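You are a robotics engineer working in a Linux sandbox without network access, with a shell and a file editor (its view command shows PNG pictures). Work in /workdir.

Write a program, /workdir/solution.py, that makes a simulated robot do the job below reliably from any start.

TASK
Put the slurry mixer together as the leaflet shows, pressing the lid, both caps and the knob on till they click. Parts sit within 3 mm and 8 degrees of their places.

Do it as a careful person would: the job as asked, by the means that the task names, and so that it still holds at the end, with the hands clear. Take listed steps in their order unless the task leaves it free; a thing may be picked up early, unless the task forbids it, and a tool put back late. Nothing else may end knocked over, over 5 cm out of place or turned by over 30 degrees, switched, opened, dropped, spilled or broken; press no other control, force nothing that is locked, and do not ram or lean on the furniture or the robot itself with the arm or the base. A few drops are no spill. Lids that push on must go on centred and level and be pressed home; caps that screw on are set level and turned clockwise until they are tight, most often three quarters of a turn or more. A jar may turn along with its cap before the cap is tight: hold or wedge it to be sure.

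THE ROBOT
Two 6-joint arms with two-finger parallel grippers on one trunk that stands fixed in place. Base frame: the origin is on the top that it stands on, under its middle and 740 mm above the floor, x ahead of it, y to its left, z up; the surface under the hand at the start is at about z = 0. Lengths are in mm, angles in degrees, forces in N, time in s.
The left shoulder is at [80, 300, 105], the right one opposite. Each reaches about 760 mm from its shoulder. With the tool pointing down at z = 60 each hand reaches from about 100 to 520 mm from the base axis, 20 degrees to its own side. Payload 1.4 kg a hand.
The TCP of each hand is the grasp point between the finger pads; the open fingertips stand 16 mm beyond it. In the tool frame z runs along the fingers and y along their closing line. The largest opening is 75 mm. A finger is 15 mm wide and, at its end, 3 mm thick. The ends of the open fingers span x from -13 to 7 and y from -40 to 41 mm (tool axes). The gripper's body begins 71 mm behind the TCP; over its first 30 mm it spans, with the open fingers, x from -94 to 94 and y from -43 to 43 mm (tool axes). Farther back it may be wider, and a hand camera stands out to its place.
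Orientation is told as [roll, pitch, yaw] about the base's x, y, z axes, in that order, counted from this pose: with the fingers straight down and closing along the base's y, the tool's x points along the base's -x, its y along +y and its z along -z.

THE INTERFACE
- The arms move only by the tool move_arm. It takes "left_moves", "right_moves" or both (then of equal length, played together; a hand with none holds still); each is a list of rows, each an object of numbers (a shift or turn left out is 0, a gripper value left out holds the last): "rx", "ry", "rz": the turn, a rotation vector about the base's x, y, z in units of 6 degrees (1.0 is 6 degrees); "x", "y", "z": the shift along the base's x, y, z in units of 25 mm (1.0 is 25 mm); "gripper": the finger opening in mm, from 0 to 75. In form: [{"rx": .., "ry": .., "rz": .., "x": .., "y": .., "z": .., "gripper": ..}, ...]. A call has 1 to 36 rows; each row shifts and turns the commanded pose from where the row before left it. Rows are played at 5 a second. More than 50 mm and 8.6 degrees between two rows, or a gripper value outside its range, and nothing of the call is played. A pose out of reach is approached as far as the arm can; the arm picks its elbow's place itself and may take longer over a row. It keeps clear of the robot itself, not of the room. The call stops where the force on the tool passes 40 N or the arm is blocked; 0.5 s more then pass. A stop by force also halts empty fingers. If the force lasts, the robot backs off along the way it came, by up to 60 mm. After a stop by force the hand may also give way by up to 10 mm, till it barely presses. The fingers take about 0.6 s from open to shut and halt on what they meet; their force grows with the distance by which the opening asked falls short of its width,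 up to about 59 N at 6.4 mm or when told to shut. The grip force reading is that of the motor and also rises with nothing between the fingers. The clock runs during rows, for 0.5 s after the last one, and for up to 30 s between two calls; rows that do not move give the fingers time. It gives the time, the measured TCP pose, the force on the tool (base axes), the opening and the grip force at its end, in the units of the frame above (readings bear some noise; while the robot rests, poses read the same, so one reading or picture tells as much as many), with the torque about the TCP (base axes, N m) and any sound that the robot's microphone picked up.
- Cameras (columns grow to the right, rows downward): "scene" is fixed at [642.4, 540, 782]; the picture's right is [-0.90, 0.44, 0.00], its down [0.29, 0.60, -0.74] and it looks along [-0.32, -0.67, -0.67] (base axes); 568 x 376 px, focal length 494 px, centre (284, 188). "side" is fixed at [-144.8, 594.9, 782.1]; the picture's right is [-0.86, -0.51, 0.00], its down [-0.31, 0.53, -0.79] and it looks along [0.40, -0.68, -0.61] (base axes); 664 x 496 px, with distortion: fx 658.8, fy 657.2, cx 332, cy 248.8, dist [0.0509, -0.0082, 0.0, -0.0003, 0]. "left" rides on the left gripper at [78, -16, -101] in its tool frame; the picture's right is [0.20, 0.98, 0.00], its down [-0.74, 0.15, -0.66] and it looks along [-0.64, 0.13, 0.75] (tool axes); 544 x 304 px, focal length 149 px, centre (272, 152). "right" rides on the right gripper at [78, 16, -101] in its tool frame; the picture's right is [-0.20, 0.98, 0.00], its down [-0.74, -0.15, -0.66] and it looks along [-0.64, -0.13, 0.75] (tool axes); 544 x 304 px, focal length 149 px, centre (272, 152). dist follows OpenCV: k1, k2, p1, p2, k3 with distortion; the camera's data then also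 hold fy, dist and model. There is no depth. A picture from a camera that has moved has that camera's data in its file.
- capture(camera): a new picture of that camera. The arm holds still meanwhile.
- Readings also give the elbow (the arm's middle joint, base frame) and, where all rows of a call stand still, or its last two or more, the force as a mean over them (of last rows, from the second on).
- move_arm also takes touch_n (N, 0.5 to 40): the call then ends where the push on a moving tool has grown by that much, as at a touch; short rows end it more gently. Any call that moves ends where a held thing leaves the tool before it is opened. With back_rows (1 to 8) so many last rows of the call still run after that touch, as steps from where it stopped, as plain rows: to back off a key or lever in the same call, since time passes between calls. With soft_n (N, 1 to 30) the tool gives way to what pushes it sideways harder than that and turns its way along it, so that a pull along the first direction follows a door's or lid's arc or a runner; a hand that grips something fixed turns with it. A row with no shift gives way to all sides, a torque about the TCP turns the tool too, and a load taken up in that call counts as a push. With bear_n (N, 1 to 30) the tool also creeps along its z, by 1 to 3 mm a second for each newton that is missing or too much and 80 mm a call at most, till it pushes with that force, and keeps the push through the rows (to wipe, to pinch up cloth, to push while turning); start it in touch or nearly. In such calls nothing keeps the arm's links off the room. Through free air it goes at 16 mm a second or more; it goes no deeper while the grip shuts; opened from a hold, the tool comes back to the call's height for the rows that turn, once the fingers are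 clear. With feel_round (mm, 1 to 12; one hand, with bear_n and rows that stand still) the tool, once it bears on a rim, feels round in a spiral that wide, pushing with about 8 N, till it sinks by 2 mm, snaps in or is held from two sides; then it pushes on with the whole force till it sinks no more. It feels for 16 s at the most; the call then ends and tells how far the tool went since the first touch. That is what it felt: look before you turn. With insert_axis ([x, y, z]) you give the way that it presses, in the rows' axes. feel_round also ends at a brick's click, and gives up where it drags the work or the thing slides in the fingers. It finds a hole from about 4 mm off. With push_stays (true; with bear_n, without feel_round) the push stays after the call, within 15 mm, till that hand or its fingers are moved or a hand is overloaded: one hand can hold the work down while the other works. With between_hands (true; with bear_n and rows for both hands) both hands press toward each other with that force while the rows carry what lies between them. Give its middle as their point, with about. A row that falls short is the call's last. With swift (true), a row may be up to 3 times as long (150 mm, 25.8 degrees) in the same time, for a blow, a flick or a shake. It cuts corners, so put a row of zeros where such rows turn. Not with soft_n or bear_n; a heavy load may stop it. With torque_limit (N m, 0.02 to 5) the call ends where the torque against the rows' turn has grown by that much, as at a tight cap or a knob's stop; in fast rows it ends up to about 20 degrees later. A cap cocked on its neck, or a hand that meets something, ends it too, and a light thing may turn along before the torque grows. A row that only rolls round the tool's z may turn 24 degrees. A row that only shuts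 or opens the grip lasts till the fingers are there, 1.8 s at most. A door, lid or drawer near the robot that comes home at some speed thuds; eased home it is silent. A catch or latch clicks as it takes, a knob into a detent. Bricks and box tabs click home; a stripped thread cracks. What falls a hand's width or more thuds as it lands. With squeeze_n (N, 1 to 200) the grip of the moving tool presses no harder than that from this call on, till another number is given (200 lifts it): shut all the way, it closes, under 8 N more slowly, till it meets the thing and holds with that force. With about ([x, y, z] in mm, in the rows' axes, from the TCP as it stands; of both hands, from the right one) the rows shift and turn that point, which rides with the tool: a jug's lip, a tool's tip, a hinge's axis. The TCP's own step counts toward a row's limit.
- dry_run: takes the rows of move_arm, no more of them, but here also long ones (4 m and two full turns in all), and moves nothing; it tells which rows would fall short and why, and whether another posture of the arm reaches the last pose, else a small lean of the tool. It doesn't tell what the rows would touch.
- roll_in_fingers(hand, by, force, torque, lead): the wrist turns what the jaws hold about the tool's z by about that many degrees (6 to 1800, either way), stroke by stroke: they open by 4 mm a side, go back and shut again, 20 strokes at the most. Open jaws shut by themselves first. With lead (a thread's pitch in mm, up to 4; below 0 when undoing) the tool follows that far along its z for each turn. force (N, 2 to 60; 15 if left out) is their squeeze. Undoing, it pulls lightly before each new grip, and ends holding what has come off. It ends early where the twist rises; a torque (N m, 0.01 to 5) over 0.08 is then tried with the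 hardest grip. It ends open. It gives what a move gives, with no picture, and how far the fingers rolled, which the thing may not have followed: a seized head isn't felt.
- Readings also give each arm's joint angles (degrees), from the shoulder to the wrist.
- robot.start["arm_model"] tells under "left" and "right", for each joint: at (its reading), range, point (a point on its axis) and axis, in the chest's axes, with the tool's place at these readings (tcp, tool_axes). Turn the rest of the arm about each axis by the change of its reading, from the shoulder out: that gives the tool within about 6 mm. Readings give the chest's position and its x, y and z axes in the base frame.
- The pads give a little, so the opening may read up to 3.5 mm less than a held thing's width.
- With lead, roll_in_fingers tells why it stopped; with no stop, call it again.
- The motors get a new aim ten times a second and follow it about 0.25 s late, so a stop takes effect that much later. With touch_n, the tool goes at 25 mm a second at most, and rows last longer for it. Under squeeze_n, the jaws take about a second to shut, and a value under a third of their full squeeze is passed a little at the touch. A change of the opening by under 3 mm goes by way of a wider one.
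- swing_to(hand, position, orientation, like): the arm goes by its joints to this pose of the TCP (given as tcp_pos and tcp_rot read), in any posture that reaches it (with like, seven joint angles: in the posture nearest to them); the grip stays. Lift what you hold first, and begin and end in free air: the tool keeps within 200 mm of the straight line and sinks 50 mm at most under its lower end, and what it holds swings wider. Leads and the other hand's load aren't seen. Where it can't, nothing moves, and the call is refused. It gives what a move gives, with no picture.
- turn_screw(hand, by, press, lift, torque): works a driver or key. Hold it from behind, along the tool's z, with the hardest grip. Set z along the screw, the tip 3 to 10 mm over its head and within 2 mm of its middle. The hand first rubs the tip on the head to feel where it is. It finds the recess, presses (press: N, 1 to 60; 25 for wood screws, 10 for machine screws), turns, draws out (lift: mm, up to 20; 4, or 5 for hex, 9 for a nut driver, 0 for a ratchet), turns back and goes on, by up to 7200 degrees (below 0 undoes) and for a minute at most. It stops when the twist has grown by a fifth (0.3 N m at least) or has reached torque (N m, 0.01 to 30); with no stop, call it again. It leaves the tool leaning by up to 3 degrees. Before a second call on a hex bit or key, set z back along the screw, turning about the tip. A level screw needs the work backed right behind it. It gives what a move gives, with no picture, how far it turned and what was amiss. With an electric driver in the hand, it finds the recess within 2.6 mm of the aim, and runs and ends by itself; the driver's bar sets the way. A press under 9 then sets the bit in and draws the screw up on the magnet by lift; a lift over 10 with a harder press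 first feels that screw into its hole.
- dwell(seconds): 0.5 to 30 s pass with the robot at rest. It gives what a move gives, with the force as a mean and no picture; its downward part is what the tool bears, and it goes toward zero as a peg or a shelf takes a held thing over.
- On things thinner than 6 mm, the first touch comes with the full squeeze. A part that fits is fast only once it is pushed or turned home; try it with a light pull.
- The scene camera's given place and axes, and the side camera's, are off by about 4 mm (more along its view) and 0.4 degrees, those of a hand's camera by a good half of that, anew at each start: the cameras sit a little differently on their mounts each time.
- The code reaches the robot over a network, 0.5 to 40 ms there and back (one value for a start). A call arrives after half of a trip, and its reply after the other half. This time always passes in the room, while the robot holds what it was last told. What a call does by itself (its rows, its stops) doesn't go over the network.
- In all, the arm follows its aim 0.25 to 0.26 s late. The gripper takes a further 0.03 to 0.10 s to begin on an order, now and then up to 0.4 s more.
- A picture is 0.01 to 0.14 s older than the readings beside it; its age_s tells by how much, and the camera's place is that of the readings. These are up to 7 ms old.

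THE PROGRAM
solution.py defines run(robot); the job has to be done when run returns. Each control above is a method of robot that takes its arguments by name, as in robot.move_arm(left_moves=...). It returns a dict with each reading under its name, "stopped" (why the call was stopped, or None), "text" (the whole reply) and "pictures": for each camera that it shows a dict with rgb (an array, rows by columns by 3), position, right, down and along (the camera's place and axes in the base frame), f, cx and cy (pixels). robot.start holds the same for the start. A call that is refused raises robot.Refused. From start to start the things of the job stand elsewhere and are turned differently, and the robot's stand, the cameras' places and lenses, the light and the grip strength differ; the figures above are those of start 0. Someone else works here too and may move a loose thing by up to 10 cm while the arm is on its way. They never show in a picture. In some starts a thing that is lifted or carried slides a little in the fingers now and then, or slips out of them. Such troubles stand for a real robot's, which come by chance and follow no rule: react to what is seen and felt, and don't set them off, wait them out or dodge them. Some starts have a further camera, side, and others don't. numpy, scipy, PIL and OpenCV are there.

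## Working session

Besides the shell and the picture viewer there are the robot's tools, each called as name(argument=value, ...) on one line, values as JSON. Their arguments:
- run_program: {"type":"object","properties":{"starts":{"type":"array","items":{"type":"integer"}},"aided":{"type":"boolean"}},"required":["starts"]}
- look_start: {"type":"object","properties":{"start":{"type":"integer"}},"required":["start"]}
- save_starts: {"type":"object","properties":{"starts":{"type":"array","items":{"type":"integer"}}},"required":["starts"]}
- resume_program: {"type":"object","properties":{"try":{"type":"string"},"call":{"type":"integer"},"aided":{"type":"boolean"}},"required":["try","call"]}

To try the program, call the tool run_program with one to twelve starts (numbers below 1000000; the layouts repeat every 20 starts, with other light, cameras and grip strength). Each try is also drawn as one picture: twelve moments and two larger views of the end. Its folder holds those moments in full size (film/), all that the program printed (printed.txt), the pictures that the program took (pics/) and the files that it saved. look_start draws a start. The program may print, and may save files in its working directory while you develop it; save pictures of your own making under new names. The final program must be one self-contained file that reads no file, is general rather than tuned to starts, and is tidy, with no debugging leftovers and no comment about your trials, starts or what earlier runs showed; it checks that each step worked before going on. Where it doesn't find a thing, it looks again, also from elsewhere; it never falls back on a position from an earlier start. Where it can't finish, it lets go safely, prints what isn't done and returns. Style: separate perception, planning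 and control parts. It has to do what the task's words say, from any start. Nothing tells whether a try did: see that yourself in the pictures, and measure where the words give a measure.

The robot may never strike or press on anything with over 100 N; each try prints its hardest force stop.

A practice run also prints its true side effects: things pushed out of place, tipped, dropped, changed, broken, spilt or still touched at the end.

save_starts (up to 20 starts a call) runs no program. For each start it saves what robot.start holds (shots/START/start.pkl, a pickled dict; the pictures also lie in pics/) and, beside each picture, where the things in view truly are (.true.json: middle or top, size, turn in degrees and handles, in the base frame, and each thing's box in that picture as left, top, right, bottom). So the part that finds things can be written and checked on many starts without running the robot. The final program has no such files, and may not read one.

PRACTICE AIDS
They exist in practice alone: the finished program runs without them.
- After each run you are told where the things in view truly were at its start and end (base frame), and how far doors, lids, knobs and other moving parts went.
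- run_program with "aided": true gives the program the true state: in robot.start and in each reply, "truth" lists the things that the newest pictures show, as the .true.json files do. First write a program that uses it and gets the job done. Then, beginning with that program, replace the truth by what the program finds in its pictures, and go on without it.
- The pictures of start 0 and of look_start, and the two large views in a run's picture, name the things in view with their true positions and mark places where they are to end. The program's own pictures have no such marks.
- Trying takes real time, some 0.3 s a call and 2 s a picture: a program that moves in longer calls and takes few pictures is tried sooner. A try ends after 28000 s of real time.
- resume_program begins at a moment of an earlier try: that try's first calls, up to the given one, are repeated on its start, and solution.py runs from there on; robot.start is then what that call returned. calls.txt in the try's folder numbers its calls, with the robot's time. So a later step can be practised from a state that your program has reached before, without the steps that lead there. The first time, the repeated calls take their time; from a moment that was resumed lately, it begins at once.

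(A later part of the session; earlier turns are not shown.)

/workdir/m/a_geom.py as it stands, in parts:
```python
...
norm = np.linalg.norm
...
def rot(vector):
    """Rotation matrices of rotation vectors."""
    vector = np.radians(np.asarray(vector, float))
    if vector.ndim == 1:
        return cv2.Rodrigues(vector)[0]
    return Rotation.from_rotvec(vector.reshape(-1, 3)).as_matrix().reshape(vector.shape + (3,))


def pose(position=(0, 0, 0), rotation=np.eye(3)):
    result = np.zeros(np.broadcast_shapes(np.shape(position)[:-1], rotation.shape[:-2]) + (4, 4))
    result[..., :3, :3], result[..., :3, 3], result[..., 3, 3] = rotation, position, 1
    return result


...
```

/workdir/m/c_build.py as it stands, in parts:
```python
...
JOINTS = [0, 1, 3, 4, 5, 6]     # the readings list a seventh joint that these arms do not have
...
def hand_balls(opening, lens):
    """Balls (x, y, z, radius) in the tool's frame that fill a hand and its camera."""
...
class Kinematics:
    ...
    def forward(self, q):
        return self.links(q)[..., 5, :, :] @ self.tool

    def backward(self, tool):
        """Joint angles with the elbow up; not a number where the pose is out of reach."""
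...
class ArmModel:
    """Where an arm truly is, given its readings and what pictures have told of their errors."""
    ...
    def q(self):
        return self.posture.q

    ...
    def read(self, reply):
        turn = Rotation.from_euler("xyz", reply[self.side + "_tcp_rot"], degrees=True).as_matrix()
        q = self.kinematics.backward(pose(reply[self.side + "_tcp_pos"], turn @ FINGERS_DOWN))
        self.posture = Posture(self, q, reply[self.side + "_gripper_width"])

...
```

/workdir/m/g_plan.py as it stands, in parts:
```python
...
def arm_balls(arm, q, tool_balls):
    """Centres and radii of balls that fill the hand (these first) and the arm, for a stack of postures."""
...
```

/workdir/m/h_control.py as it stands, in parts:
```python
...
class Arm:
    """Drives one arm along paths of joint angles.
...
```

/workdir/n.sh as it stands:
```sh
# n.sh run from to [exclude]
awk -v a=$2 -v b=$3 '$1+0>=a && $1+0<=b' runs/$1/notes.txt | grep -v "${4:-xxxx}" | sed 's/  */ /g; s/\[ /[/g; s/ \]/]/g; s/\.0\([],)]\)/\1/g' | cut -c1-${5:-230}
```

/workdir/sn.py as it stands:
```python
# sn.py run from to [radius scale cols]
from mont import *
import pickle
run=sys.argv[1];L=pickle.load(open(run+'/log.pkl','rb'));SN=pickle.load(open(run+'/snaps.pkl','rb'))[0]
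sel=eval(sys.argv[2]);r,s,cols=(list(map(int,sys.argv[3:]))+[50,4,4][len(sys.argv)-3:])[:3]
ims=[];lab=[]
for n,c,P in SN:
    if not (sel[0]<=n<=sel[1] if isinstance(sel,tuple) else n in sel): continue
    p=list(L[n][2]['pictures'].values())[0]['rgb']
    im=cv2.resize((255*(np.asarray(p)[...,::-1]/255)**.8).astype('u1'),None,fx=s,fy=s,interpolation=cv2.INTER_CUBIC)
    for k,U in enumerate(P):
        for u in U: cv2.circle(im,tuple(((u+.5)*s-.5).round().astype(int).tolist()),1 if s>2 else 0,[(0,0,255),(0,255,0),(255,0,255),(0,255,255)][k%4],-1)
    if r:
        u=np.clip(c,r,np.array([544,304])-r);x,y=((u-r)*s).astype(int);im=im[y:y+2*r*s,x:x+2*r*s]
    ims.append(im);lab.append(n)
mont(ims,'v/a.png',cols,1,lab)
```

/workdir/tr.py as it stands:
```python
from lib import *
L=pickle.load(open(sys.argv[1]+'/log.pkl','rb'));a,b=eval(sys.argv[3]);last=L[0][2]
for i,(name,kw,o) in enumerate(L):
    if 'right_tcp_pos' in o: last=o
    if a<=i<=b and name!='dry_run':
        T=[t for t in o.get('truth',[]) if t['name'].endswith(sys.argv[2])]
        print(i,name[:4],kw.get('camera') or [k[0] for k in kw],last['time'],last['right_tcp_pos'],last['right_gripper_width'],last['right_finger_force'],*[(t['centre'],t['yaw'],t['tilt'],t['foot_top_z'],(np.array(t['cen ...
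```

```bash
cd /workdir && cat > cq.py <<'E'
from lib import *
L=pickle.load(open('runs/'+sys.argv[1]+'/log.pkl','rb'));a,b=eval(sys.argv[2]);S=L[0][2];A=ArmModel(S,'right');K=A.kinematics;aim=K.forward(A.q)
for i,(name,kw,o) in enumerate(L):
    if name=='move_arm' and 'right_moves' in kw and 'text' in o:
        C=[]
        for r in kw['right_moves']:
            st=np.array([r[k] for k in Arm.ROW_KEYS])*Arm.ROW_UNITS;aim=pose(aim[:3,3]+st[:3],rot(st[3:])@aim[:3,:3]);C.append(K.backward(aim))
        A.read(o)
        if a<=i<=b: print(i,len(C),'cmd',C[-1].round(1),'q-cmd',(A.q-C[-1]).round(1),'F',o['right_ft_force'],(np.array(o['right_joint angles'])[JOINTS]-A.q).round(1) if len(sys.argv)>3 else '')
        if o['stopped'] or 'out of reach' in o['text']:
            if a<=i<=b: print(o['text'].split('\n')[-1][-200:])
            aim=K.forward(A.q)
E
python3 cq.py 018_start3 205,290 | sed 's/  */ /g'; python3 - <<'E'
import pickle,numpy as np
ST=pickle.load(open('/workdir/runs/018_start3/snaps.pkl','rb'))[1]
for k,v in ST.items(): print(k,np.round(v['arms'][1][2],2).tolist())
E
```

```text
206 12 cmd [ 34.9 5.3 81.6 68.1 100.9 16.7] q-cmd [-0. 0.6 -0.1 0.6 0.1 0.1] F [-0.1, 0.3, 0.1] 
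209 10 cmd [ 34.6 4.6 83.6 66.2 100.4 16.3] q-cmd [ 0.1 0.5 -0.1 0.5 -0.1 -0.1] F [0.0, 2.0, 0.3] 
210 34 cmd [ 34.6 4.6 83.7 66.2 100.4 16.3] q-cmd [-0.6 -1. 1.6 -0.8 -1.2 -0.9] F [0.1, -0.5, -0.8] 
211 34 cmd [ 34.9 5.1 83.2 66.7 100.9 16.8] q-cmd [-0.9 -1.7 2.2 -1.5 -1.8 -1.5] F [-0.8, -0.4, -2.0] 
212 34 cmd [ 35.2 5.6 82.7 67.2 101.4 17.3] q-cmd [-1.2 -2.1 2.7 -1.9 -2.2 -1.9] F [0.2, 0.8, 0.4] 
215 10 cmd [ 35.4 6.1 82.3 67.4 101.9 18.1] q-cmd [-1. -2.5 3. -2. -2. -1.6] F [-2.0, -2.0, -3.9] 
216 34 cmd [ 35.4 6.1 82.1 67.4 101.9 18.1] q-cmd [-1.1 -2.7 3. -2.2 -2.3 -2. ] F [-0.5, -0.7, -1.9] 
217 34 cmd [ 35.4 6.6 81.6 67.8 102.3 18.4] q-cmd [-1.3 -2.7 3.1 -2.4 -2.5 -2. ] F [-0.7, -1.0, -2.3] 
218 34 cmd [ 35.6 7. 81.2 68.1 102.6 18.6] q-cmd [-1.6 -3.4 3.9 -3. -3.1 -2.6] F [-1.1, -1.5, -3.0] 
221 34 cmd [ 35.9 7.5 80.6 68.8 103. 18.6] q-cmd [-1.8 -3.6 4.1 -3. -3.3 -2.8] F [1.0, 1.4, 0.8] 
222 34 cmd [ 36.1 7.9 80.2 69.1 103.3 18.9] q-cmd [-2. -4.4 4.8 -3.7 -3.8 -3.3] F [-0.3, -0.5, -1.6] 
223 34 cmd [ 36.3 8.4 79.7 69.6 103.7 19.3] q-cmd [-2.2 -4.9 5.3 -4.1 -4.2 -3.5] F [1.7, 0.4, 1.6] 
226 26 cmd [ 36.5 7.5 86.5 64. 103.9 19.7] q-cmd [-2.2 -5. 5.5 -4.3 -4.2 -3.5] F [-1.1, -0.6, -1.9] 
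229 14 cmd [ 37.1 7.7 90.8 59.9 105. 20. ] q-cmd [-2.1 -5. 5.9 -4.6 -4.2 -3.5] F [-0.7, -1.1, -1.8] 
232 10 cmd [ 36.6 6.3 93.5 57.4 104.2 20.2] q-cmd [-2.2 -4.6 4.7 -3.6 -4.2 -3.4] F [1.7, 1.4, -0.1] 
233 34 cmd [ 36.6 6.2 93.5 57.4 104.2 20.2] q-cmd [-2.2 -4.9 5.1 -3.9 -4.3 -3.6] F [-1.2, -0.9, -1.4] 
234 34 cmd [ 36.8 6.6 93.3 57.5 104.5 20.4] q-cmd [-2. -4.9 5.3 -4.1 -4.2 -3.4] F [-1.1, 0.2, -0.8] 
235 34 cmd [ 36.7 6.8 93.1 57.6 104.6 20.4] q-cmd [-2.1 -5.1 5.5 -4.1 -4.2 -3.6] F [0.3, -0.7, -0.6] 
238 10 cmd [ 37. 8.5 91.2 59.2 105.1 20.2] q-cmd [-2.2 -5.7 6.2 -4.7 -4.6 -3.6] F [-1.1, -1.6, -1.9] 
239 34 cmd [ 37. 8.6 91.1 59.3 105.1 20.2] q-cmd [-2.7 -6.5 6.8 -5.3 -5.3 -4.1] F [0.1, 1.4, 0.7] 
240 34 cmd [ 37.3 9.1 90.5 59.8 105.6 20.5] q-cmd [-3. -7.1 7.5 -5.8 -5.8 -4.5] F [0.0, -0.3, -0.7] 
241 34 cmd [ 37.6 9.6 90.1 60.3 106.1 20.9] q-cmd [-3.1 -7.7 7.9 -6.2 -6.4 -5.1] F [-0.2, -0.2, -0.4] 
244 10 cmd [ 37.4 9.2 90.8 59.6 105.9 21.6] q-cmd [-3.1 -7.3 7.3 -5.7 -6.2 -5.1] F [1.3, 1.2, 0.6] 
245 34 cmd [ 37.4 9.2 90.8 59.6 105.9 21.6] q-cmd [-3.3 -7.8 8.1 -6.3 -6.4 -5. ] F [1.4, -0.6, -1.1] 
246 34 cmd [ 37.5 9.6 90.3 59.9 106.3 21.8] q-cmd [-3.2 -8. 8.4 -6.5 -6.4 -5.1] F [0.4, 0.8, -0.6] 
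247 34 cmd [ 37.6 10.1 89.8 60.2 106.5 21.9] q-cmd [-3.2 -8.2 8.5 -6.7 -6.5 -5.2] F [-1.2, -0.2, -0.6] 
250 20 cmd [ 37.6 10.3 93.2 56.9 106.5 22.3] q-cmd [-3.2 -8.3 7.3 -5.5 -6.4 -5.5] F [-0.8, 0.6, 5.1] 
253 9 cmd [ 37.6 11.6 94.1 61. 105.8 21.9] q-cmd [-3.3 -9.7 6.4 -9.4 -5.8 -5.2] F [-0.1, 0.8, 7.1] 
254 9 cmd [ 37.6 13. 95.5 63.3 105.4 21.9] q-cmd [ -3.3 -11. 5.1 -11.5 -5.5 -5.3] F [0.4, 1.3, 9.8] 
255 9 cmd [ 37.6 14.4 96.9 65.7 104.9 21.9] q-cmd [ -3.3 -12.3 3.7 -13.6 -4.9 -5.3] F [0.8, 1.1, 15.2] 
256 9 cmd [ 37.6 15.8 98.3 68.1 104.4 21.9] q-cmd [ -3.2 -13.5 2.6 -15.9 -4.6 -5.4] F [0.1, 0.2, 18.4] 
257 9 cmd [ 37.6 10.1 92.6 58.6 106.2 21.6] q-cmd [-3.3 -8.2 7.9 -7.1 -6.3 -5. ] F [1.4, 1.7, 1.8] 
258 4 cmd [ 37.6 10.1 92.6 58.6 106.2 21.6] q-cmd [-3.3 -8.2 7.9 -7.1 -6.2 -4.9] F [-0.5, 0.5, 0.0] 
259 16 cmd [ 37.3 11.3 78.5 70.4 106.3 21.7] q-cmd [-3.2 -8.2 8.6 -7. -6.3 -5.2] F [0.6, -0.4, -0.2] 
263 20 cmd [ 36.7 -27.2 133.1 59.1 111.5 35.8] q-cmd [ -5.5 -11.1 4.3 -2.7 -6.7 -8.4] F [0.4, 0.7, -1.4] 
265 19 cmd [ 36.2 -25.9 140.8 50.2 111.3 35.4] q-cmd [ -5.6 -12.4 5. -1.3 -6.2 -8.4] F [-1.4, -0.9, -2.1] 
266 34 cmd [ 36.4 -25.8 140.9 50.1 111.3 35.5] q-cmd [ -5.6 -12.4 4.6 -1.3 -5.7 -8.6] F [1.2, 0.1, -0.6] 
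267 34 cmd [ 36.9 -25.3 141.4 49.6 111. 36. ] q-cmd [ -5.6 -12.3 4.7 -1.1 -5.5 -8.3] F [0.8, 1.9, -0.3] 
268 34 cmd [ 37.3 -24.8 141.9 49.1 110.7 36.4] q-cmd [ -5.3 -12.6 4.8 -1. -5.4 -8.3] F [-0.1, 0.7, -0.3] 
270 20 cmd [ 38.2 -23.2 145.5 44.6 110.6 37.3] q-cmd [ -4.8 -13.2 5.3 -0.3 -5.2 -7.6] F [0.0, -1.2, -1.1] 
271 34 cmd [ 38.2 -23.1 145.6 44.4 110.6 37.4] q-cmd [ -5.2 -13.5 5. -0.7 -5.2 -8.1] F [-0.1, -0.4, 0.3] 
272 34 cmd [ 38.5 -22.6 146.1 44. 110.5 38. ] q-cmd [ -5.1 -13.7 5.3 -0.8 -5.1 -8.2] F [-0.3, -0.2, -1.0] 
273 34 cmd [ 38.5 -22.1 146.4 43.4 110.3 38.4] q-cmd [ -5. -13.8 5.4 -0.7 -4.8 -8. ] F [0.5, 0.1, -0.3] 
274 4 cmd [ 38.5 -22.1 146.4 43.4 110.3 38.4] q-cmd [ -4.8 -13.9 5. -0.7 -4.6 -7.9] F [0.0, -0.5, 0.6] 
275 4 cmd [ 38.5 -22.1 146.4 43.4 110.3 38.4] q-cmd [ -4.8 -13.8 5. -0.7 -4.6 -7.9] F [-0.2, -1.7, -0.8] 
276 16 cmd [ 38.5 -26.2 135. 58.3 110.7 38.1] q-cmd [ -5.2 -11.3 3.3 -1.4 -5.1 -8.3] F [1.1, 0.5, 1.9] 
278 18 cmd [ 5. -8.8 89.6 73.2 95. 7.9] q-cmd [ -7.2 -4. 2.4 -2.5 -10. -7.2] F [0.3, 0.0, -0.5] 
279 12 cmd [-4.9 6.1 82.7 87.1 95.2 7.8] q-cmd [-5.9 -4.2 2.1 -3.2 -7.5 -6.9] F [0.8, -0.2, -0.4] 
281 27 cmd [ -14.7 6. 82.8 87.1 95.3 -102.2] q-cmd [ 0.7 0.8 0. -0.3 -7.9 78.9] F [-5.2, 2.8, -3.5] 
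chest axes: [[1.0, 0.0, 0.0], [0.0, 1.0, 0.0], [0.0, 0.0, 1.0]]
282 4 cmd [-14.1 6.8 82.9 86.8 87.4 -23.3] q-cmd [ 0.1 0. -0. -0. 0.1 -0.6] F [-4.5, 2.1, -3.7] 
284 19 cmd [ 23.3 -21. 134.6 58.9 78.5 -39.4] q-cmd [-1. 1.6 -0.5 0.4 -0.9 -2.2] F [-0.7, -0.4, -1.6] 
286 20 cmd [ 20.8 -18.1 141.3 49.9 77.8 -41.8] q-cmd [-0.5 1.8 -0.4 0.5 -0.6 -2. ] F [0.2, 1.7, -1.6] 
287 34 cmd [ 20.8 -18.2 141.4 49.7 77.8 -41.8] q-cmd [-0.8 1.3 -0.6 0.6 -0.7 -2. ] F [-0.5, -0.4, 0.3] 
288 34 cmd [ 20.3 -18.7 141.9 49.2 77.3 -42.3] q-cmd [-0.8 1.7 -0.6 0.7 -0.8 -2. ] F [-0.1, 0.6, -1.3] 
289 34 cmd [ 19.8 -19.2 142.4 48.7 76.8 -42.8] q-cmd [-0.7 1.6 -0.7 0.8 -0.7 -1.9] F [-0.6, 1.5, -0.1] 
44 [[0.52, 1.18, 0.91, 1.05, 1.23, 0.92], [0.07, -0.25, 0.1, -0.14, -0.02, 0.03]]
78 [[0.53, 1.27, 1.04, 1.18, 1.23, 0.94], [0.0, -0.33, -0.3, -0.31, 0.12, 0.05]]
115 [[0.57, 1.35, 1.2, 1.13, 1.24, 0.96], [-0.03, -0.24, -0.23, -0.05, -0.11, 0.01]]
151 [[0.59, 1.36, 1.23, 1.1, 1.25, 0.98], [-0.05, -0.3, -0.19, -0.01, -0.07, 0.02]]
188 [[0.62, 1.39, 1.17, 1.1, 1.26, 0.96], [0.01, -0.14, -0.31, 0.04, 0.02, 0.1]]
261 [[0.6, 1.52, 1.45, 1.24, 1.25, 1.0], [3.19, 7.85, -8.27, 6.56, 6.37, 5.06]]
```

```bash
cd /workdir && cat > t23.py <<'E'
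from lib import *
L=pickle.load(open('runs/'+sys.argv[1]+'/log.pkl','rb'));S=L[0][2];A=ArmModel(S,'right');K=A.kinematics;aim=K.forward(A.q);prev=0
for i,(name,kw,o) in enumerate(L[:int(sys.argv[2])]):
    if name=='move_arm' and 'right_moves' in kw and 'text' in o:
        R=np.array([[r[k] for k in Arm.ROW_KEYS] for r in kw['right_moves']])*Arm.ROW_UNITS
        for st in R: aim=pose(aim[:3,3]+st[:3],rot(st[3:])@aim[:3,:3])
        A.read(o);d=A.q-K.backward(aim)
        if len(R)==34: print(i,'max',abs(R).max(0),'%.1f %.2f'%(norm(R[:,:3],axis=1).max(),norm(R[:,3:],axis=1).max()),'last',R[-1],'%.2f'%norm(R[-1,:3]),'drift %.2f'%((d-prev)@Arm.SHAKE/6))
        prev=d
        if o['stopped'] or 'out of reach' in o['text']: aim=K.forward(A.q);prev=0
E
python3 t23.py 018_start3 224 | sed 's/  */ /g'
```

```text
65 max [0.9 3.1 3.8 3.26 0.92 2.42] 5.0 4.16 last [ 0.2 0.4 -0.6 -0.47 0.14 -0.35] 0.75 drift -0.21
66 max [0.9 3.2 3.8 3.25 0.92 2.42] 5.0 4.16 last [ 0.1 0.5 -0.6 -0.47 0.14 -0.36] 0.79 drift 0.12
67 max [1. 3.1 3.8 3.24 0.93 2.43] 5.0 4.16 last [ 0.1 0.4 -0.5 -0.47 0.14 -0.35] 0.65 drift -0.03
83 max [1.4 2.1 6. 4.23 0.36 2.39] 6.5 4.87 last [-0.2 0.3 -0.8 -0.62 -0.05 -0.35] 0.88 drift 0.11
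84 max [1.5 2.1 6. 4.25 0.37 2.39] 6.5 4.89 last [-0.2 0.3 -0.9 -0.61 -0.05 -0.35] 0.97 drift -0.00
101 max [0.7 3.9 7. 3.89 2.17 2.4 ] 8.0 5.06 last [ 0.1 0.6 -1.1 -0.56 0.32 -0.35] 1.26 drift 0.06
102 max [0.8 4. 7. 3.89 2.18 2.4 ] 8.1 5.06 last [ 0.2 0.6 -1. -0.56 0.33 -0.35] 1.18 drift -0.22
103 max [0.8 4. 7. 3.88 2.17 2.4 ] 8.1 5.05 last [ 0.1 0.6 -1. -0.56 0.32 -0.35] 1.17 drift 0.03
136 max [1.4 4.7 7.5 3.79 2.42 2.41] 9.0 5.10 last [ 0.2 0.7 -1.1 -0.55 0.36 -0.35] 1.32 drift 0.17
139 max [1.3 4.6 8.1 3.92 2.53 2.35] 9.4 5.22 last [ 0.2 0.7 -1.1 -0.57 0.38 -0.34] 1.32 drift 0.00
175 max [1. 4.8 8.6 4. 2.39 2.28] 9.9 5.19 last [ 0.1 0.8 -1.3 -0.58 0.35 -0.34] 1.53 drift 0.07
176 max [0.9 4.8 8.5 4.02 2.39 2.27] 9.8 5.20 last [ 0.1 0.7 -1.2 -0.59 0.35 -0.33] 1.39 drift -0.11
210 max [2.2 5.8 6.1 3.66 1.5 2.37] 8.7 4.61 last [ 0.3 0.8 -0.9 -0.53 0.23 -0.35] 1.24 drift -1.20
211 max [2.1 5.9 6.1 3.69 1.44 2.34] 8.7 4.60 last [ 0.3 0.9 -0.9 -0.53 0.22 -0.35] 1.31 drift -0.59
212 max [2.1 5.9 6.1 3.71 1.37 2.33] 8.7 4.59 last [ 0.3 0.9 -0.8 -0.54 0.21 -0.35] 1.24 drift -0.38
216 max [2.8 6.5 4.6 3.53 1.09 2.32] 8.4 4.36 last [ 0.4 1. -0.6 -0.51 0.17 -0.34] 1.23 drift -0.18
217 max [2.7 6.4 4.6 3.55 1.05 2.29] 8.3 4.35 last [ 0.4 0.9 -0.6 -0.52 0.16 -0.33] 1.15 drift -0.14
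218 max [2.8 6.5 4.7 3.57 1.01 2.27] 8.5 4.35 last [ 0.4 0.9 -0.7 -0.52 0.15 -0.33] 1.21 drift -0.60
221 max [2.7 6.5 4.6 3.59 0.94 2.25] 8.4 4.34 last [ 0.4 1. -0.7 -0.52 0.14 -0.33] 1.28 drift -0.13
222 max [2.6 6.5 4.6 3.6 0.91 2.24] 8.4 4.34 last [ 0.4 0.9 -0.7 -0.52 0.14 -0.33] 1.21 drift -0.57
223 max [2.6 6.5 4.6 3.62 0.85 2.21] 8.4 4.33 last [ 0.4 1. -0.7 -0.53 0.13 -0.33] 1.28 drift -0.39
```

```bash
cd /workdir && cat > t24.py <<'E'
from lib import *
for run,calls in(('018_start3',(209,215,226,232,238,244)),):
    L=pickle.load(open('runs/'+run+'/log.pkl','rb'));S=L[0][2];A=ArmModel(S,'right');B=ArmModel(S,'left')
    for i in calls:
        A.read(L[i][2]);B.read(L[i][2]);o=[]
        for s in(0,1.6):
            c,r=arm_balls(A,A.q[None]+s*1.1*Arm.SHAKE*[.5,1,1,1,1,1],hand_balls(A.opening,A.mount[:3,3]));d,e=arm_balls(B,B.q[None],hand_balls(0,B.mount[:3,3]))
            g=cdist(c[0],d[0])-r[:,None]-e;o+=[round(g.min()),tuple(map(int,np.unravel_index(g.argmin(),g.shape)))]
        print(i,o)
E
python3 t24.py; grep -h "TEXT" runs/018_start[27]/notes.txt | cut -c1-220; grep "SETB" runs/018_start[27]/notes.txt; sh n.sh 018_start6 44 62 ; sh n.sh 018_start6 0 999 | grep -B3 -A1 "sits beater" | tail -14
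```

```text
209 [14, (110, 111), 5, (110, 111)]
215 [20, (110, 111), 11, (110, 111)]
226 [19, (110, 111), 10, (110, 111)]
232 [20, (92, 96), 15, (110, 111)]
238 [16, (92, 96), 11, (110, 111)]
244 [19, (92, 96), 14, (92, 96)]
127 TEXT right hand out of reach, approached as far as the arm can: row 4 (row 4: the arm would meet the robot's body; short by 4.0 mm and 1.0 degrees)
351 TEXT heard: snap
390 TEXT heard: snap
629 TEXT heard: snap
670 TEXT heard: snap
239 TEXT heard: snap
255 TEXT right hand out of reach, approached as far as the arm can: row 1 (row 1: the arm would meet the robot's body; short by 3.0 mm and 0.0 degrees)
290 TEXT heard: snap
304 TEXT right hand out of reach, approached as far as the arm can: row 13 (row 13: the arm would meet the robot's body; short by 3.0 mm and 0.0 degrees)
runs/018_start2/notes.txt:127 SETBACK the right arm fell short
runs/018_start2/notes.txt:144 SETBACK the left hand finds no place to watch from
runs/018_start2/notes.txt:156 SETBACK it is not where it was
runs/018_start2/notes.txt:206 SETBACK the way is out of the arm's reach
runs/018_start2/notes.txt:488 SETBACK the way is out of the arm's reach
runs/018_start7/notes.txt:255 SETBACK the right arm fell short
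runs/018_start7/notes.txt:304 SETBACK the right arm fell short
runs/018_start7/notes.txt:529 SETBACK it did not click
44 find lid 0.59 [449.67 -287.01 -0.]
44 find knob 0.71 [363.03 -307.98 -0.]
44 find spout cap 0.81 [250.4 48.2 -0.]
44 find spacer 0.54 [471.62 -108.75 -0.]
44 find shaft stand 0.69 [475.14 48.62 -0.]
44 find beater 0.64 [253.57 -41.58 -0.]
44 find beater 0.60 [370.32 24.24 -0.]
44 find jug 0.60 [372.8 -115.37 0.]
44 find shaft cap 0.82 [291.03 -238.28 0.]
44 find bush 0.66 [290.34 -195.15 -0.]
44 find crank 0.52 [154.05 -237.81 -0.]
44 SAVE 0 cpu 56
44 grasp shaft 43.33 True tilt 45 [47. 33. 67. 41. 115. 30.] [40. -8. 117. 31. 114. 29.]
47 confirm shaft 0.71 [-2.51 -0.63 0. -0.09 -0.49 -3.27]
48 down [-0.39 1.27 -4.28 -0.23 0.38 0.57]
49 settle [-0.13 0. -0.83 -0.06 -0.04 -0.17]
50 confirm shaft 0.68 [4.16 -1.42 0. -0.3 -1.33 -2.42]
51 down [-0.47 0.64 -0.27 0.25 -0.01 -0.12]
52 grip 7.30
54 hold 0.53 0.56 [0.55 0.83 -0.32 2.3 -0.19 2.3] [0.51 0.12 14.38 1.84 -4.85 1.65] 7.30
57 hold 0.63 0.62 [1.57 -0.07 0.01 2.02 0.79 2.21] [1.96 -0.11 2.03 0.99 -0.53 1.04] 7.30
57 watch jug 0.37 [-0.77 -0.19 -0.12 0.01 -0.03 -0.] shaft 0.62 [-0.12 0.06 -0.36 0.06 -0.85 -0.33]
61 hold 0.51 0.50 [-0.89 -0.06 -0.67 -0.03 2.01 0.22] [-0.89 -0.06 -0.7 -0.15 2.1 0.11] 7.30
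61 watch jug 0.14 [0.78 -0.21 -0.18 0.12 0.04 0.08] shaft 0.52 [-0.74 0.02 -0.1 0.01 0.32 0.29]
61 SETBACK the jug is not where it was
137 seen [0.66 0.68 -19.25] [([372, -112, 155], 1, 1, [139, 170]), ([367, 26, 15], -166, 0, [0, 30])]
142 watch jug 0.57 [-0.23 -0.86 -0.41 -0.24 -0.07 0.43] shaft 0.45 [0.13 -0.33 0.05 -0.23 0.04 -0.44]
142 sits beater 0.38 [0.22 0.2 0.16 0.13 0.11 0.1 0.09 0.08] 0.11
142 placed beater [([372, -113, 43], 1, 0, [28, 59]), ([367, 26, 15], -166, 0, [0, 30])] [([372, -133, 55], -88, 0, [0, 110])]
--
221 watch jug 0.41 [-0.1 0.76 0.22 0.27 0.06 -0.04] shaft 0.44 [0.35 0.03 -0.23 -2.26 3.5 2.48] beater 0.51 [-0.48 -0.16 0.35 -0.05 0.2 0.25]
221 seen [-3.75 -1.14 -20.37] [([373, -112, 44], 5, 3, [26, 61]), ([377, -109, 152], -173, 4, [134, 170])]
226 watch jug 0.48 [0.64 -0.11 0.08 0.04 -0.08 0.04] shaft 0.46 [0.14 -0.1 -0.15 -1.48 1.76 8.99]
226 sits beater 0.29 [0.16 0.19 0.22 0.25 0.2 0.17 0.22 0.22] 0.22
230 watch jug 0.34 [0.02 -0.15 -0.2 -0.04 -0.09 -0.02] shaft 0.44 [0.52 -0.17 -0.23 -1.36 1.44 2.58]
230 sits beater 0.33 [0.15 0.14 0.16 0.19 0.21 0.15 0.14 0.13] 0.21
234 watch jug 0.43 [-0.08 0.33 -0.02 0.13 -0. -0.06] shaft 0.40 [0.37 -0.13 -0.54 -1.56 1.98 1.01]
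234 sits beater 0.30 [0.12 0.09 0.09 0.13 0.16 0.09 0.08 0.09] 0.16
234 SETBACK it is not on its seat
```

```bash
cd /workdir && python3 sn.py runs/018_start6 "[60,61,225,226,229,233]" 75 3 3
```

```text
(no output)
```

View /workdir/v/a.png

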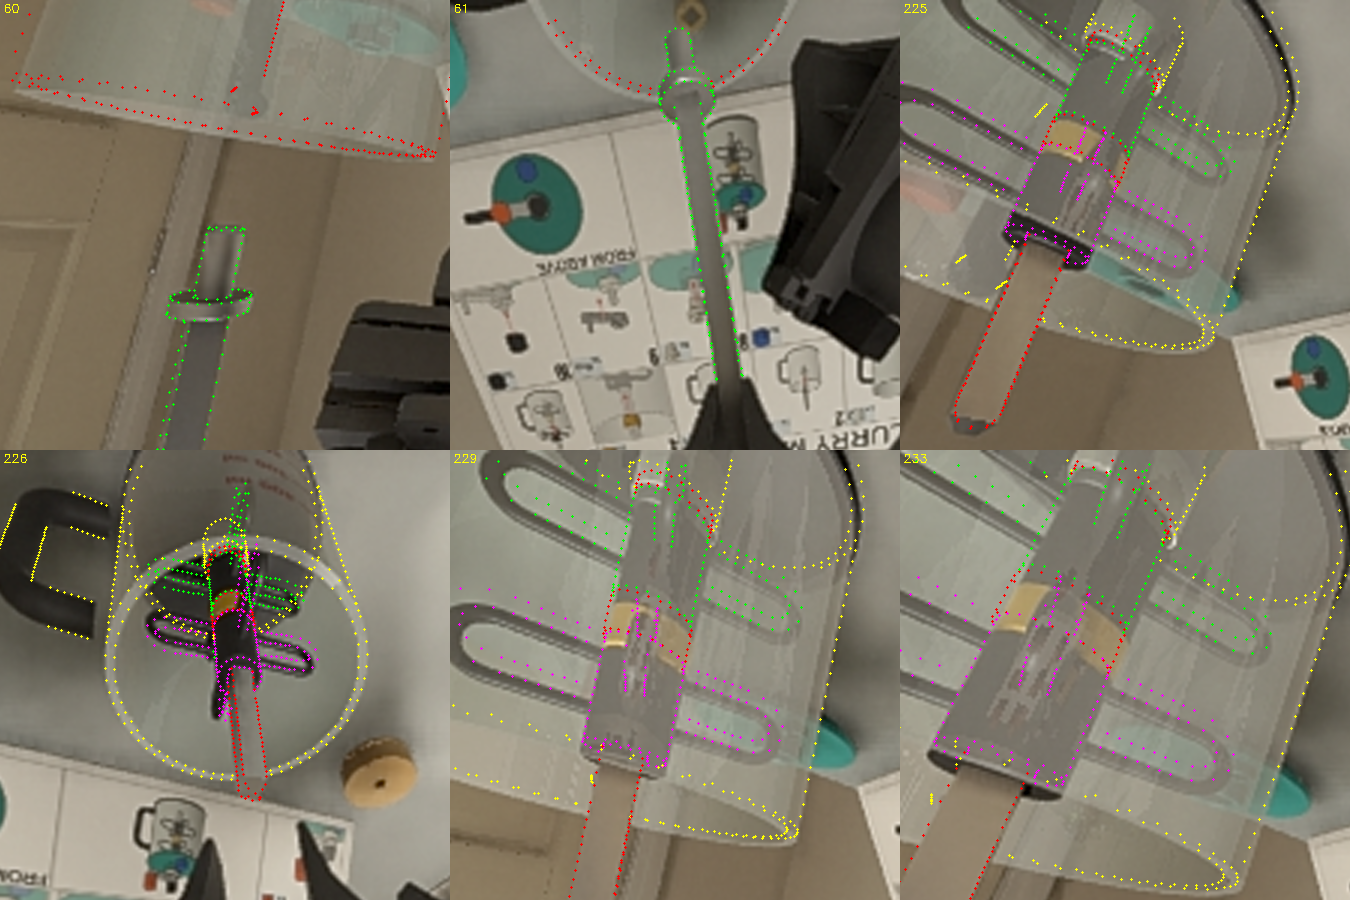

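```bash
cd /workdir && for s in 2 5 6 7 8; do echo S$s; awk '/ grasp /{n=$3$4;t=$0;sub(/.*tilt/,"",t);split(t,a," ")} / grip /{g=1} / hold /&&g{print substr(n,1,7),a[1],$0;g=0}' runs/018_start$s/notes.txt | sed 's/  */ /g; s/\[ /[/g;s/\(\.[0-9]\)[0-9]\([] ]\)/\1\2/3g'; done; sh n.sh 018_start7 500 540 "hold\|confirm" 200;  sh n.sh 018_start8 340 470 | grep "amiss\|placed"
```

```text
S2
shaft47 40 53 hold 0.70 0.71 [0.0 -0.3 -0.1 2.6 -0.9 2.4] [0.2 -0.5 3.0 2.5 -1.9 2.3 ] 7.50
beater4 30 88 hold 0.67 0.67 [0.8 0.3 -1.5 -0.0 -0.2 -0.3] [0.8 0.3 -1.6 -0.0 -0.3 -0.3] 16.50
spacer1 -30 141 hold 0.01 0.01 [0.4 -0.7 0.0 -0.0 -0.2 -0.1 ] [1.4 -0.7 -0.9 -0.0 0.3 -0.1] 18.20
spacer2 -30 199 hold 0.78 0.78 [0.0 0.1 -0.6 0.1 0.0 -0.0] [-0.7 -0.1 0.8 0.2 0.7 0.1] 16.50
spacer4 25 227 hold 0.64 0.64 [0.2 0.3 0.4 0.3 0.4 -0.1] [-0.0 0.2 1.0 0.3 0.4 -0.1] 16.50
beater4 30 265 hold 0.68 0.68 [0.6 0.4 -0.9 -0.0 -0.2 0.1] [0.5 0.4 -0.8 -0.1 -0.3 0.1] 16.20
lid48.7 30 311 hold 0.70 0.70 [0.1 0.4 -0.5 0.2 -0.0 0.2] [0.1 0.3 -0.6 0.4 -0.2 -0.0] 27.20
spoutca 25 369 hold 0.53 0.64 [0.1 0.3 -0.1 0.0 -0.0 -0.0] [0.7 0.4 -0.7 0.3 4.2 -0.1] 20.00
bush49. 30 408 hold 0.39 0.38 [0.1 0.2 0.1 -0.1 0.5 -0.0] [0.3 0.2 -0.0 -0.1 1.2 -0.0] 23.00
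crank24 20 460 hold 0.61 0.63 [-0.7 0.5 0.5 -1.2 -0.2 -0.2] [-1.8 0.2 1.8 -1.0 -1.3 0.1] 20.80
crank20 50 481 hold 0.65 0.63 [-0.2 0.3 -0.4 1.4 2.2 1.4] [1.1 0.4 -2.3 2.3 2.6 2.6] 20.20
crank2. 20 508 hold 0.66 0.67 [-0.6 0.5 -0.6 0.5 0.2 1.6] [-1.6 0.2 0.8 0.5 -1.1 0.7] 20.20
crank37 35 530 hold 0.49 0.50 [0.3 -0.2 -0.2 -1.8 -1.7 -2.5] [-0.5 -0.4 0.9 -2.0 -2.9 -1.4] 20.50
crank39 40 546 hold 0.52 0.52 [-0.0 -0.1 -0.2 -3.2 -1.4 -4.7] [0.1 -0.0 -0.6 -3.4 -1.5 -4.6] 20.50
crank39 40 562 hold 0.47 0.48 [-0.1 -0.0 -0.2 -2.0 -1.3 -2.9] [-0.4 -0.2 0.1 -2.3 -1.9 -2.2] 20.50
shaftca 25 609 hold 0.65 0.66 [0.3 0.4 -0.3 -0.1 -0.2 0.0] [-0.2 0.2 0.8 0.0 1.4 -0.0] 20.00
knob47. 35 647 hold 0.58 0.68 [0.3 0.3 -1.4 0.2 -1.9 -0.1] [1.3 0.5 -3.4 -0.1 6.6 0.1 ] 21.00
S5
shaft45 35 54 hold 0.48 0.61 [0.0 -0.9 -0.3 2.1 -0.9 1.8] [15.0 0.0 11.2 2.0 1.6 2.7] 7.20
beater4 25 125 hold 0.69 0.69 [0.6 0.1 -0.6 0.3 -0.5 3.2] [0.3 0.0 -0.3 0.5 -0.8 3.2] 17.00
spacer4 25 160 hold 0.57 0.57 [0.1 -0.3 -0.3 -0.1 0.5 -0.2] [2.2 -0.0 -3.1 0.1 2.2 -0.1] 16.80
beater4 25 233 hold 0.69 0.69 [-0.0 -0.4 -0.8 0.4 -0.2 -0.0] [-0.0 -0.4 -0.8 0.4 -0.2 -0.0] 17.00
lid46.6 25 266 hold 0.61 0.63 [2.6 -0.4 5.6 2.6 -0.7 4.5] [2.3 -0.3 6.6 2.0 -1.0 4.9] 27.10
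spoutca 25 318 hold 0.58 0.61 [0.3 -0.3 -1.1 0.0 0.0 -0. ] [1.8 -0.0 -3.2 -0.0 2.3 0.0] 19.70
bush48. 25 352 hold 0.40 0.39 [0.7 -0.3 -0.8 -0.4 0.8 0.3] [1.1 -0.2 -1.5 -0.4 0.8 0.3] 23.50
crank33 -25 397 hold 0.79 0.74 [-0.0 -0.5 0.8 -2.0 0.0 2. ] [-0.2 -0.4 -2.7 0.1 -10.1 -0.3] 20.60
shaftca 30 436 hold 0.63 0.63 [0.5 -0.3 -0.8 0.0 -1.6 -0.0] [0.8 -0.2 -1.2 -0.0 -1.9 0.0] 19.70
knob42. 45 472 hold 0.58 0.66 [0.6 -0.6 -0.6 0.3 -0.8 -0.3] [3.5 0.1 -5.8 0.3 6.1 -0.3] 21.10
S6
shaft43 45 54 hold 0.53 0.56 [0.5 0.8 -0.3 2.3 -0.1 2.3 ] [0.5 0.1 14.3 1.8 -4.8 1.6] 7.30
beater4 25 120 hold 0.69 0.70 [0.6 0.3 0.0 0.5 -0.2 -0.3] [0.3 0.3 0.6 0.6 -0.0 -0.3] 16.40
spacer3 15 155 hold 0.45 0.46 [0.0 0.3 -0.4 0.1 0.3 0.4] [-0.0 0.3 0.5 0.0 3.3 0.4 ] 16.60
beater4 25 202 hold 0.64 0.65 [0.1 0.6 0.2 0.7 -0.7 0.3] [-0.4 0.5 1.1 0.8 -1.0 0.4] 16.40
S7
shaft48 30 54 hold 0.70 0.68 [-0.0 1.0 -0.4 1.7 -0.6 3.3] [-0.6 0.3 10.4 1.2 -2.3 2.0] 7.40
beater4 25 94 hold 0.74 0.74 [0.4 0.6 -1.2 -0.0 0.0 0.0] [0.3 0.6 -1.2 -0.0 -0.0 0.0] 16.40
spacer4 25 132 hold 0.59 0.59 [-0.4 0.4 -0.0 0.2 -0.2 -0.0] [-2.1 0.1 2.2 0.3 -1.8 -0.0] 16.30
beater4 25 164 hold 0.74 0.74 [0.0 0.2 -1.0 0.6 -0.3 -0.7] [-0.0 0.2 -1.0 0.6 -0.5 -0.7] 16.60
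lid47.8 25 197 hold 0.54 0.54 [0.0 0.7 -0.6 -0.9 0.4 -0.3] [0.0 0.7 -0.6 -0.9 0.4 -0.3] 27.80
spoutca -15 268 hold 0.70 0.75 [-0.2 0.4 0.6 0.6 2.0 0.1] [-3.1 -0.6 4.8 0.6 1.8 0.1] 19.70
bush4.6 -10 337 hold 0.52 0.61 [0.0 0.7 -0.7 -0.2 -0.2 -0.6] [-8.9 -0.1 0.3 0.7 -17.8 -0.7] 23.40
bush46. 25 361 hold 0.46 0.45 [1.0 0.9 -1.3 -0.2 1.4 -0.4] [-0.1 0.3 0.6 0.4 1.4 -0.4] 23.90
crank25 0 431 hold 0.58 0.57 [-0.7 0.5 -0.4 0.1 0.3 5.9] [-2.0 0.2 1.4 0.3 0. 2.8 ] 20.60
crank48 25 453 hold 0.59 0.51 [0.4 0.3 0.8 -2.0 -0.9 -4.7] [-1.5 -0.4 3.0 -0.3 -5.0 -3.0] 20.40
shaftca 25 498 hold 0.73 0.81 [0.0 0.7 -0.9 1.3 1.3 -0.6 ] [-2.2 0.1 2.0 0.6 1.9 -0.3 ] 19.80
S8
shaft40 50 53 hold 0.57 0.60 [-0.4 -0.0 -0.6 1.9 -1.6 1.1] [-0.3 -0.4 2.7 1.9 -2.1 1. ] 7.40
beater4 25 88 hold 0.73 0.73 [0.0 0.2 -0.9 0.4 -0.2 -0.2] [-0.0 0.2 -0.7 0.4 -0.3 -0.2] 16.90
spacer4 25 130 hold 0.65 0.67 [0.2 0.5 -0.0 0.2 1.2 0.2] [0.4 0.4 0.1 -0.1 4.6 0.2] 16.70
beater4 25 165 hold 0.71 0.71 [0.3 0.4 -1.0 -0.0 0.0 0.0] [0.3 0.4 -0.9 -0.0 -0.0 0.0] 16.90
lid48.3 25 198 hold 0.65 0.65 [0.5 0.6 -1.1 -0.7 0.4 -0.6 ] [0.6 0.6 -1.2 -0.8 0.4 -0.6] 27.70
spoutca 25 247 hold 0.53 0.66 [0.1 0.2 -0.7 0.2 -0.3 -0.1] [0.3 0.3 -1.1 0.5 3.7 -0.2] 20.00
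bush46. 30 282 hold 0.49 0.49 [0.9 0.4 -1.3 0.7 0.0 -0.3] [1.2 0.6 -1.9 0.5 -0.5 -0.4 ] 23.90
crank29 0 341 hold 0.62 0.64 [0.3 0.3 0.0 -0.5 0.9 1.0] [-0.2 0.1 1.1 -0.6 2.2 1.7] 20.60
crank48 25 357 hold 0.61 0.61 [-0.7 0.4 0.2 1.6 -0.1 5.1] [-2.3 0.0 2.3 1.5 -1.7 3.7] 20.40
shaftca 25 396 hold 0.72 0.78 [-0.0 0.6 -0.7 1.6 0.5 -0.7] [-0.6 0.1 -0.1 0.8 2.8 -0.4] 19.60
knob49. 25 431 hold 0.45 0.49 [0.2 0.4 -0.4 -0.2 -0.4 0.1] [0.8 0.5 -0.7 -0.0 2.9 0.0] 21.00
501 watch lid 0.66 [0.05 -0.05 0.04 0.07 -0.18 0.28] jug 0.40 [-0.27 1.92 0.07 0.06 0.03 -0.57] crank 0.71 [-0.07 0.15 0.04 0.05 2.64 0.57] shaft 0.40 [0.08 0.02 -0.01 0.14 0.07 8.73] shaft cap 0.47 [
505 watch lid 0.68 [0.08 -0.08 -0.02 0.07 -0.11 0.31] jug 0.46 [-0.32 0.16 -0.03 0.11 0.11 -0.05] crank 0.67 [-0.07 0.14 0.06 -0.07 3.05 0.53] shaft 0.23 [0.06 -0.01 -0.02 0.06 0.12 9.46] shaft cap 0.
508 watch lid 0.67 [0.04 -0.05 0.01 0.13 -0.14 0.13] jug 0.67 [0.05 -0.32 -0.05 0.18 0.01 -0.06] crank 0.74 [-0.01 0.12 -0.11 -0.38 3.23 1.13] shaft 0.34 [0.01 0.07 -0.03 0.35 0.37 8.02] shaft cap 0.0
508 lined [-6.47 -3.72 9.56] miss [-4.71 -4.48 1.67 0.03 -0.61 0.06]
510 settle [-4.54 -4.15 -1.52 -0.03 0.29 -0.02]
511 settle [-2.61 -2.98 -2.47 -0.13 0.69 -0.2]
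512 settle [-1.55 -1.6 -0.75 -0. 0.19 -0.22]
514 watch lid 0.70 [0.04 -0.05 0.04 0.12 -0.11 0.04] jug 0.65 [-0.25 -1.3 0.03 0.19 0.01 0.37] crank 0.73 [-0.05 0.06 -0.02 -0.26 3.04 0.87] shaft 0.27 [0.01 0.04 -0.03 0.37 0.3 8.68] shaft cap 0.12 [
514 lined [-1.69 -3.91 2.52] miss [-1.28 -2.09 -0.72 -0.05 0.13 -0.17]
516 settle [-1.09 -0.28 -0.22 -0. 0.03 0.04]
517 settle [-1.22 -1.07 -0.96 -0.13 0.29 -0.06]
518 settle [0.42 0.21 0.81 0.17 -0.33 -0.06]
520 watch lid 0.69 [0.03 -0.03 0.04 0.17 -0.05 -0.19] jug 0.65 [0.15 0.69 -0.18 0.13 0. -0.08] crank 0.68 [-0.08 0.16 -0.08 0.16 2.8 0.91] shaft 0.25 [0.02 -0.02 -0.06 0.38 0.24 9.03] shaft cap 0.05 [
520 lined [0.79 -0.26 4.61] miss [0.61 -0.56 1.25 0.12 -0.4 -0.05]
521 in [-1.21 -0.68 -14.44] [0.1, 0.3, -0.5]
523 watch lid 0.67 [0.05 0.02 0.07 0.05 -0.15 0.09] jug 0.63 [-0.05 0.58 0.16 -0.01 -0.03 -0.1] crank 0.72 [-0.06 0.18 -0.01 0.03 3.13 0.98] shaft 0.01 [0.01 -0.03 -0.03 0.38 0.14 9.58] shaft cap 0.16
523 seen [-1.08 -1.38 -14.] [([368, -120, 163], -111, 12, [153, 173])]
524 press 8 [0.3, 0.2, 2.3] 0
525 press 14 [-3.1, -0.8, 7] 0
526 press 20 [-3.3, -1.2, 9.5] 0
527 press 26 [0.3, -0.7, 13.5] 0
528 press 32 [0.2, -0.3, 14.8] 0
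529 SETBACK it did not click
535 watch lid 0.65 [0.03 0.02 0.06 0.03 0.1 -0.56] jug 0.54 [0.56 -0.75 0.29 0.02 0.08 0.06] crank 0.82 [0.05 -0. -0.13 0.17 7.04 1.59] shaft 0.40 [0.04 -0.04 0.02 0.21 1.23 11.05] shaft cap 0.56 [-0.
535 CRASH post_eye
535 END cpu 99
377 amiss -7.75 [([372, -122, 152], 84, 3, [138, 166])] [([374, -123, 55], 75, 0, [0, 110])]
380 amiss 0.05 [([375, -122, 152], 76, 3, [138, 165])] [([374, -123, 55], 75, 0, [0, 110])]
384 placed crank [([374, -122, 149], 77, 7, [134, 165])] [([374, -123, 55], 75, 0, [0, 110])]
420 placed shaft cap [([369, -142, 158], 159, 0, [150, 166])] [([374, -123, 55], 75, 0, [0, 110])]
456 amiss -3.04 [([377, -122, 149], 72, 13, [130, 167])] [([374, -123, 55], 75, 0, [0, 110])]
459 amiss -0.98 [([379, -122, 150], 68, 12, [132, 167])] [([374, -123, 55], 75, 0, [0, 111])]
461 placed knob [([385, -104, 160], 144, 1, [145, 174])] [([374, -123, 55], 75, 0, [0, 110])]
```

```bash
cd /workdir && python3 sn.py runs/018_start7 "[498,501,504,505,507,508,513,514,519,520,522,523]" 34 5 4; python3 tr.py runs/018_start7 "shaft cap" 495,530 | grep move | cut -c1-150;  sh n.sh 018_start7 498 506 watch
```

```text
495 move ['r'] 1252.3 [206.4, -88.6, 23.9] 37.4 0.1 ([214.0, -94.0, 8.0], -87.0, 0, [0.0, 15.0], [8.0, -5.0, -16.0])
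496 move ['r', 's'] 1254.2 [206.4, -88.5, 24.1] 19.8 36.5 ([215.0, -94.0, 8.0], -86.0, 0, [0.0, 15.0], [9.0, -6.0, -16.0])
497 move ['r'] 1257.9 [206.8, -89.5, 75.9] 19.8 36.4 ([215.0, -94.0, 59.0], -86.0, 0, [52.0, 67.0], [8.0, -4.0, -17.0])
500 move ['r'] 1262.8 [354.0, -122.3, 212.6] 19.8 36.3 ([360.0, -123.0, 198.0], -111.0, 3, [190.0, 206.0], [6.0, -1.0, -15.0])
503 move ['l'] 1269.5 [354.1, -122.6, 212.6] 19.8 36.2 ([360.0, -124.0, 198.0], -111.0, 3, [190.0, 206.0], [6.0, -1.0, -15.0])
506 move ['r'] 1274.4 [360.6, -123.9, 201.6] 19.8 36.0 ([365.0, -126.0, 187.0], -111.0, 9, [178.0, 197.0], [4.0, -2.0, -15.0])
509 move ['r'] 1277.5 [361.7, -121.7, 197.5] 19.8 37.0 ([366.0, -125.0, 184.0], -112.0, 10, [174.0, 194.0], [4.0, -3.0, -14.0])
510 move ['r'] 1284.8 [361.5, -122.7, 193.5] 19.8 36.1 ([366.0, -126.0, 180.0], -111.0, 11, [169.0, 190.0], [4.0, -3.0, -14.0])
511 move ['r'] 1292.1 [363.4, -121.5, 192.5] 19.7 36.6 ([368.0, -124.0, 178.0], -112.0, 11, [168.0, 189.0], [5.0, -2.0, -14.0])
512 move ['r'] 1299.5 [364.4, -120.1, 194.3] 19.7 36.8 ([369.0, -124.0, 180.0], -112.0, 10, [170.0, 190.0], [5.0, -4.0, -14.0])
515 move ['r'] 1302.3 [366.1, -117.2, 197.5] 19.7 36.5 ([371.0, -121.0, 184.0], -112.0, 10, [174.0, 194.0], [5.0, -4.0, -14.0])
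516 move ['r'] 1309.6 [364.0, -116.5, 194.6] 19.7 36.0 ([369.0, -120.0, 180.0], -111.0, 11, [170.0, 191.0], [5.0, -4.0, -15.0])
517 move ['r'] 1317.0 [363.9, -117.3, 193.8] 19.7 36.2 ([368.0, -120.0, 180.0], -111.0, 11, [169.0, 190.0], [4.0, -3.0, -14.0])
518 move ['r'] 1324.3 [365.5, -116.0, 195.7] 19.7 36.3 ([370.0, -119.0, 182.0], -111.0, 10, [172.0, 192.0], [4.0, -3.0, -14.0])
521 move ['r'] 1329.2 [364.4, -117.3, 177.0] 19.7 36.9 ([368.0, -120.0, 163.0], -111.0, 12, [153.0, 173.0], [4.0, -3.0, -14.0])
524 move ['r'] 1331.8 [364.3, -116.7, 173.1] 19.7 36.2 ([368.0, -120.0, 160.0], -111.0, 12, [150.0, 171.0], [4.0, -3.0, -13.0])
525 move ['r'] 1334.1 [364.4, -117.2, 171.7] 19.7 36.2 ([368.0, -120.0, 160.0], -111.0, 12, [149.0, 170.0], [4.0, -3.0, -12.0])
526 move ['r'] 1336.5 [364.5, -117.2, 171.1] 19.7 36.4 ([369.0, -120.0, 159.0], -111.0, 12, [149.0, 170.0], [4.0, -3.0, -12.0])
527 move ['r'] 1338.8 [364.5, -117.3, 170.8] 19.7 36.1 ([369.0, -120.0, 159.0], -111.0, 12, [149.0, 170.0], [4.0, -3.0, -12.0])
528 move ['r'] 1341.1 [364.5, -117.3, 170.8] 19.7 36.0 ([369.0, -120.0, 159.0], -111.0, 12, [149.0, 170.0], [4.0, -3.0, -12.0])
529 move ['r'] 1343.4 [368.8, -114.7, 179.7] 19.7 36.3 ([373.0, -118.0, 165.0], -111.0, 11, [155.0, 175.0], [4.0, -3.0, -15.0])
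530 move ['r', 's'] 1344.8 [369.2, -114.5, 180.0] 19.7 36.0 ([373.0, -118.0, 165.0], -111.0, 10, [155.0, 175.0], [4.0, -4.0, -15.0])
498 hold 0.73 0.81 [0.03 0.77 -0.91 1.3 1.39 -0.6] [-2.26 0.12 2.05 0.61 1.94 -0.3] 19.80
501 hold 0.44 0.57 [0.37 0.8 -0.41 1.01 -1.06 -0.52] [0.38 0.42 -0.34 0.44 -3.41 -0.25] 19.80
505 hold nan nan [-0.52 0.66 -0.22 0.11 1.06 -0.] [4.16 0.54 9.49 0.02 -6.72 -0.27] 19.80/workdir/sn.py:14: RuntimeWarning: invalid value encountered in cast
  u=np.clip(c,r,np.array([544,304])-r);x,y=((u-r)*s).astype(int);im=im[y:y+2*r*s,x:x+2*r*s]
Traceback (most recent call last):
  File "/workdir/sn.py", line 16, in <module>
    mont(ims,'v/a.png',cols,1,lab)
    ~~~~^^^^^^^^^^^^^^^^^^^^^^^^^^
  File "/workdir/mont.py", line 4, in mont
    ims=[cv2.resize(i,None,fx=scale,fy=scale,interpolation=cv2.INTER_CUBIC) for i in ims]
         ~~~~~~~~~~^^^^^^^^^^^^^^^^^^^^^^^^^^^^^^^^^^^^^^^^^^^^^^^^^^^^^^^^
cv2.error: OpenCV(4.12.0) /io/opencv/modules/imgproc/src/resize.cpp:4208: error: (-215:Assertion failed) !ssize.empty() in function 'resize'
```

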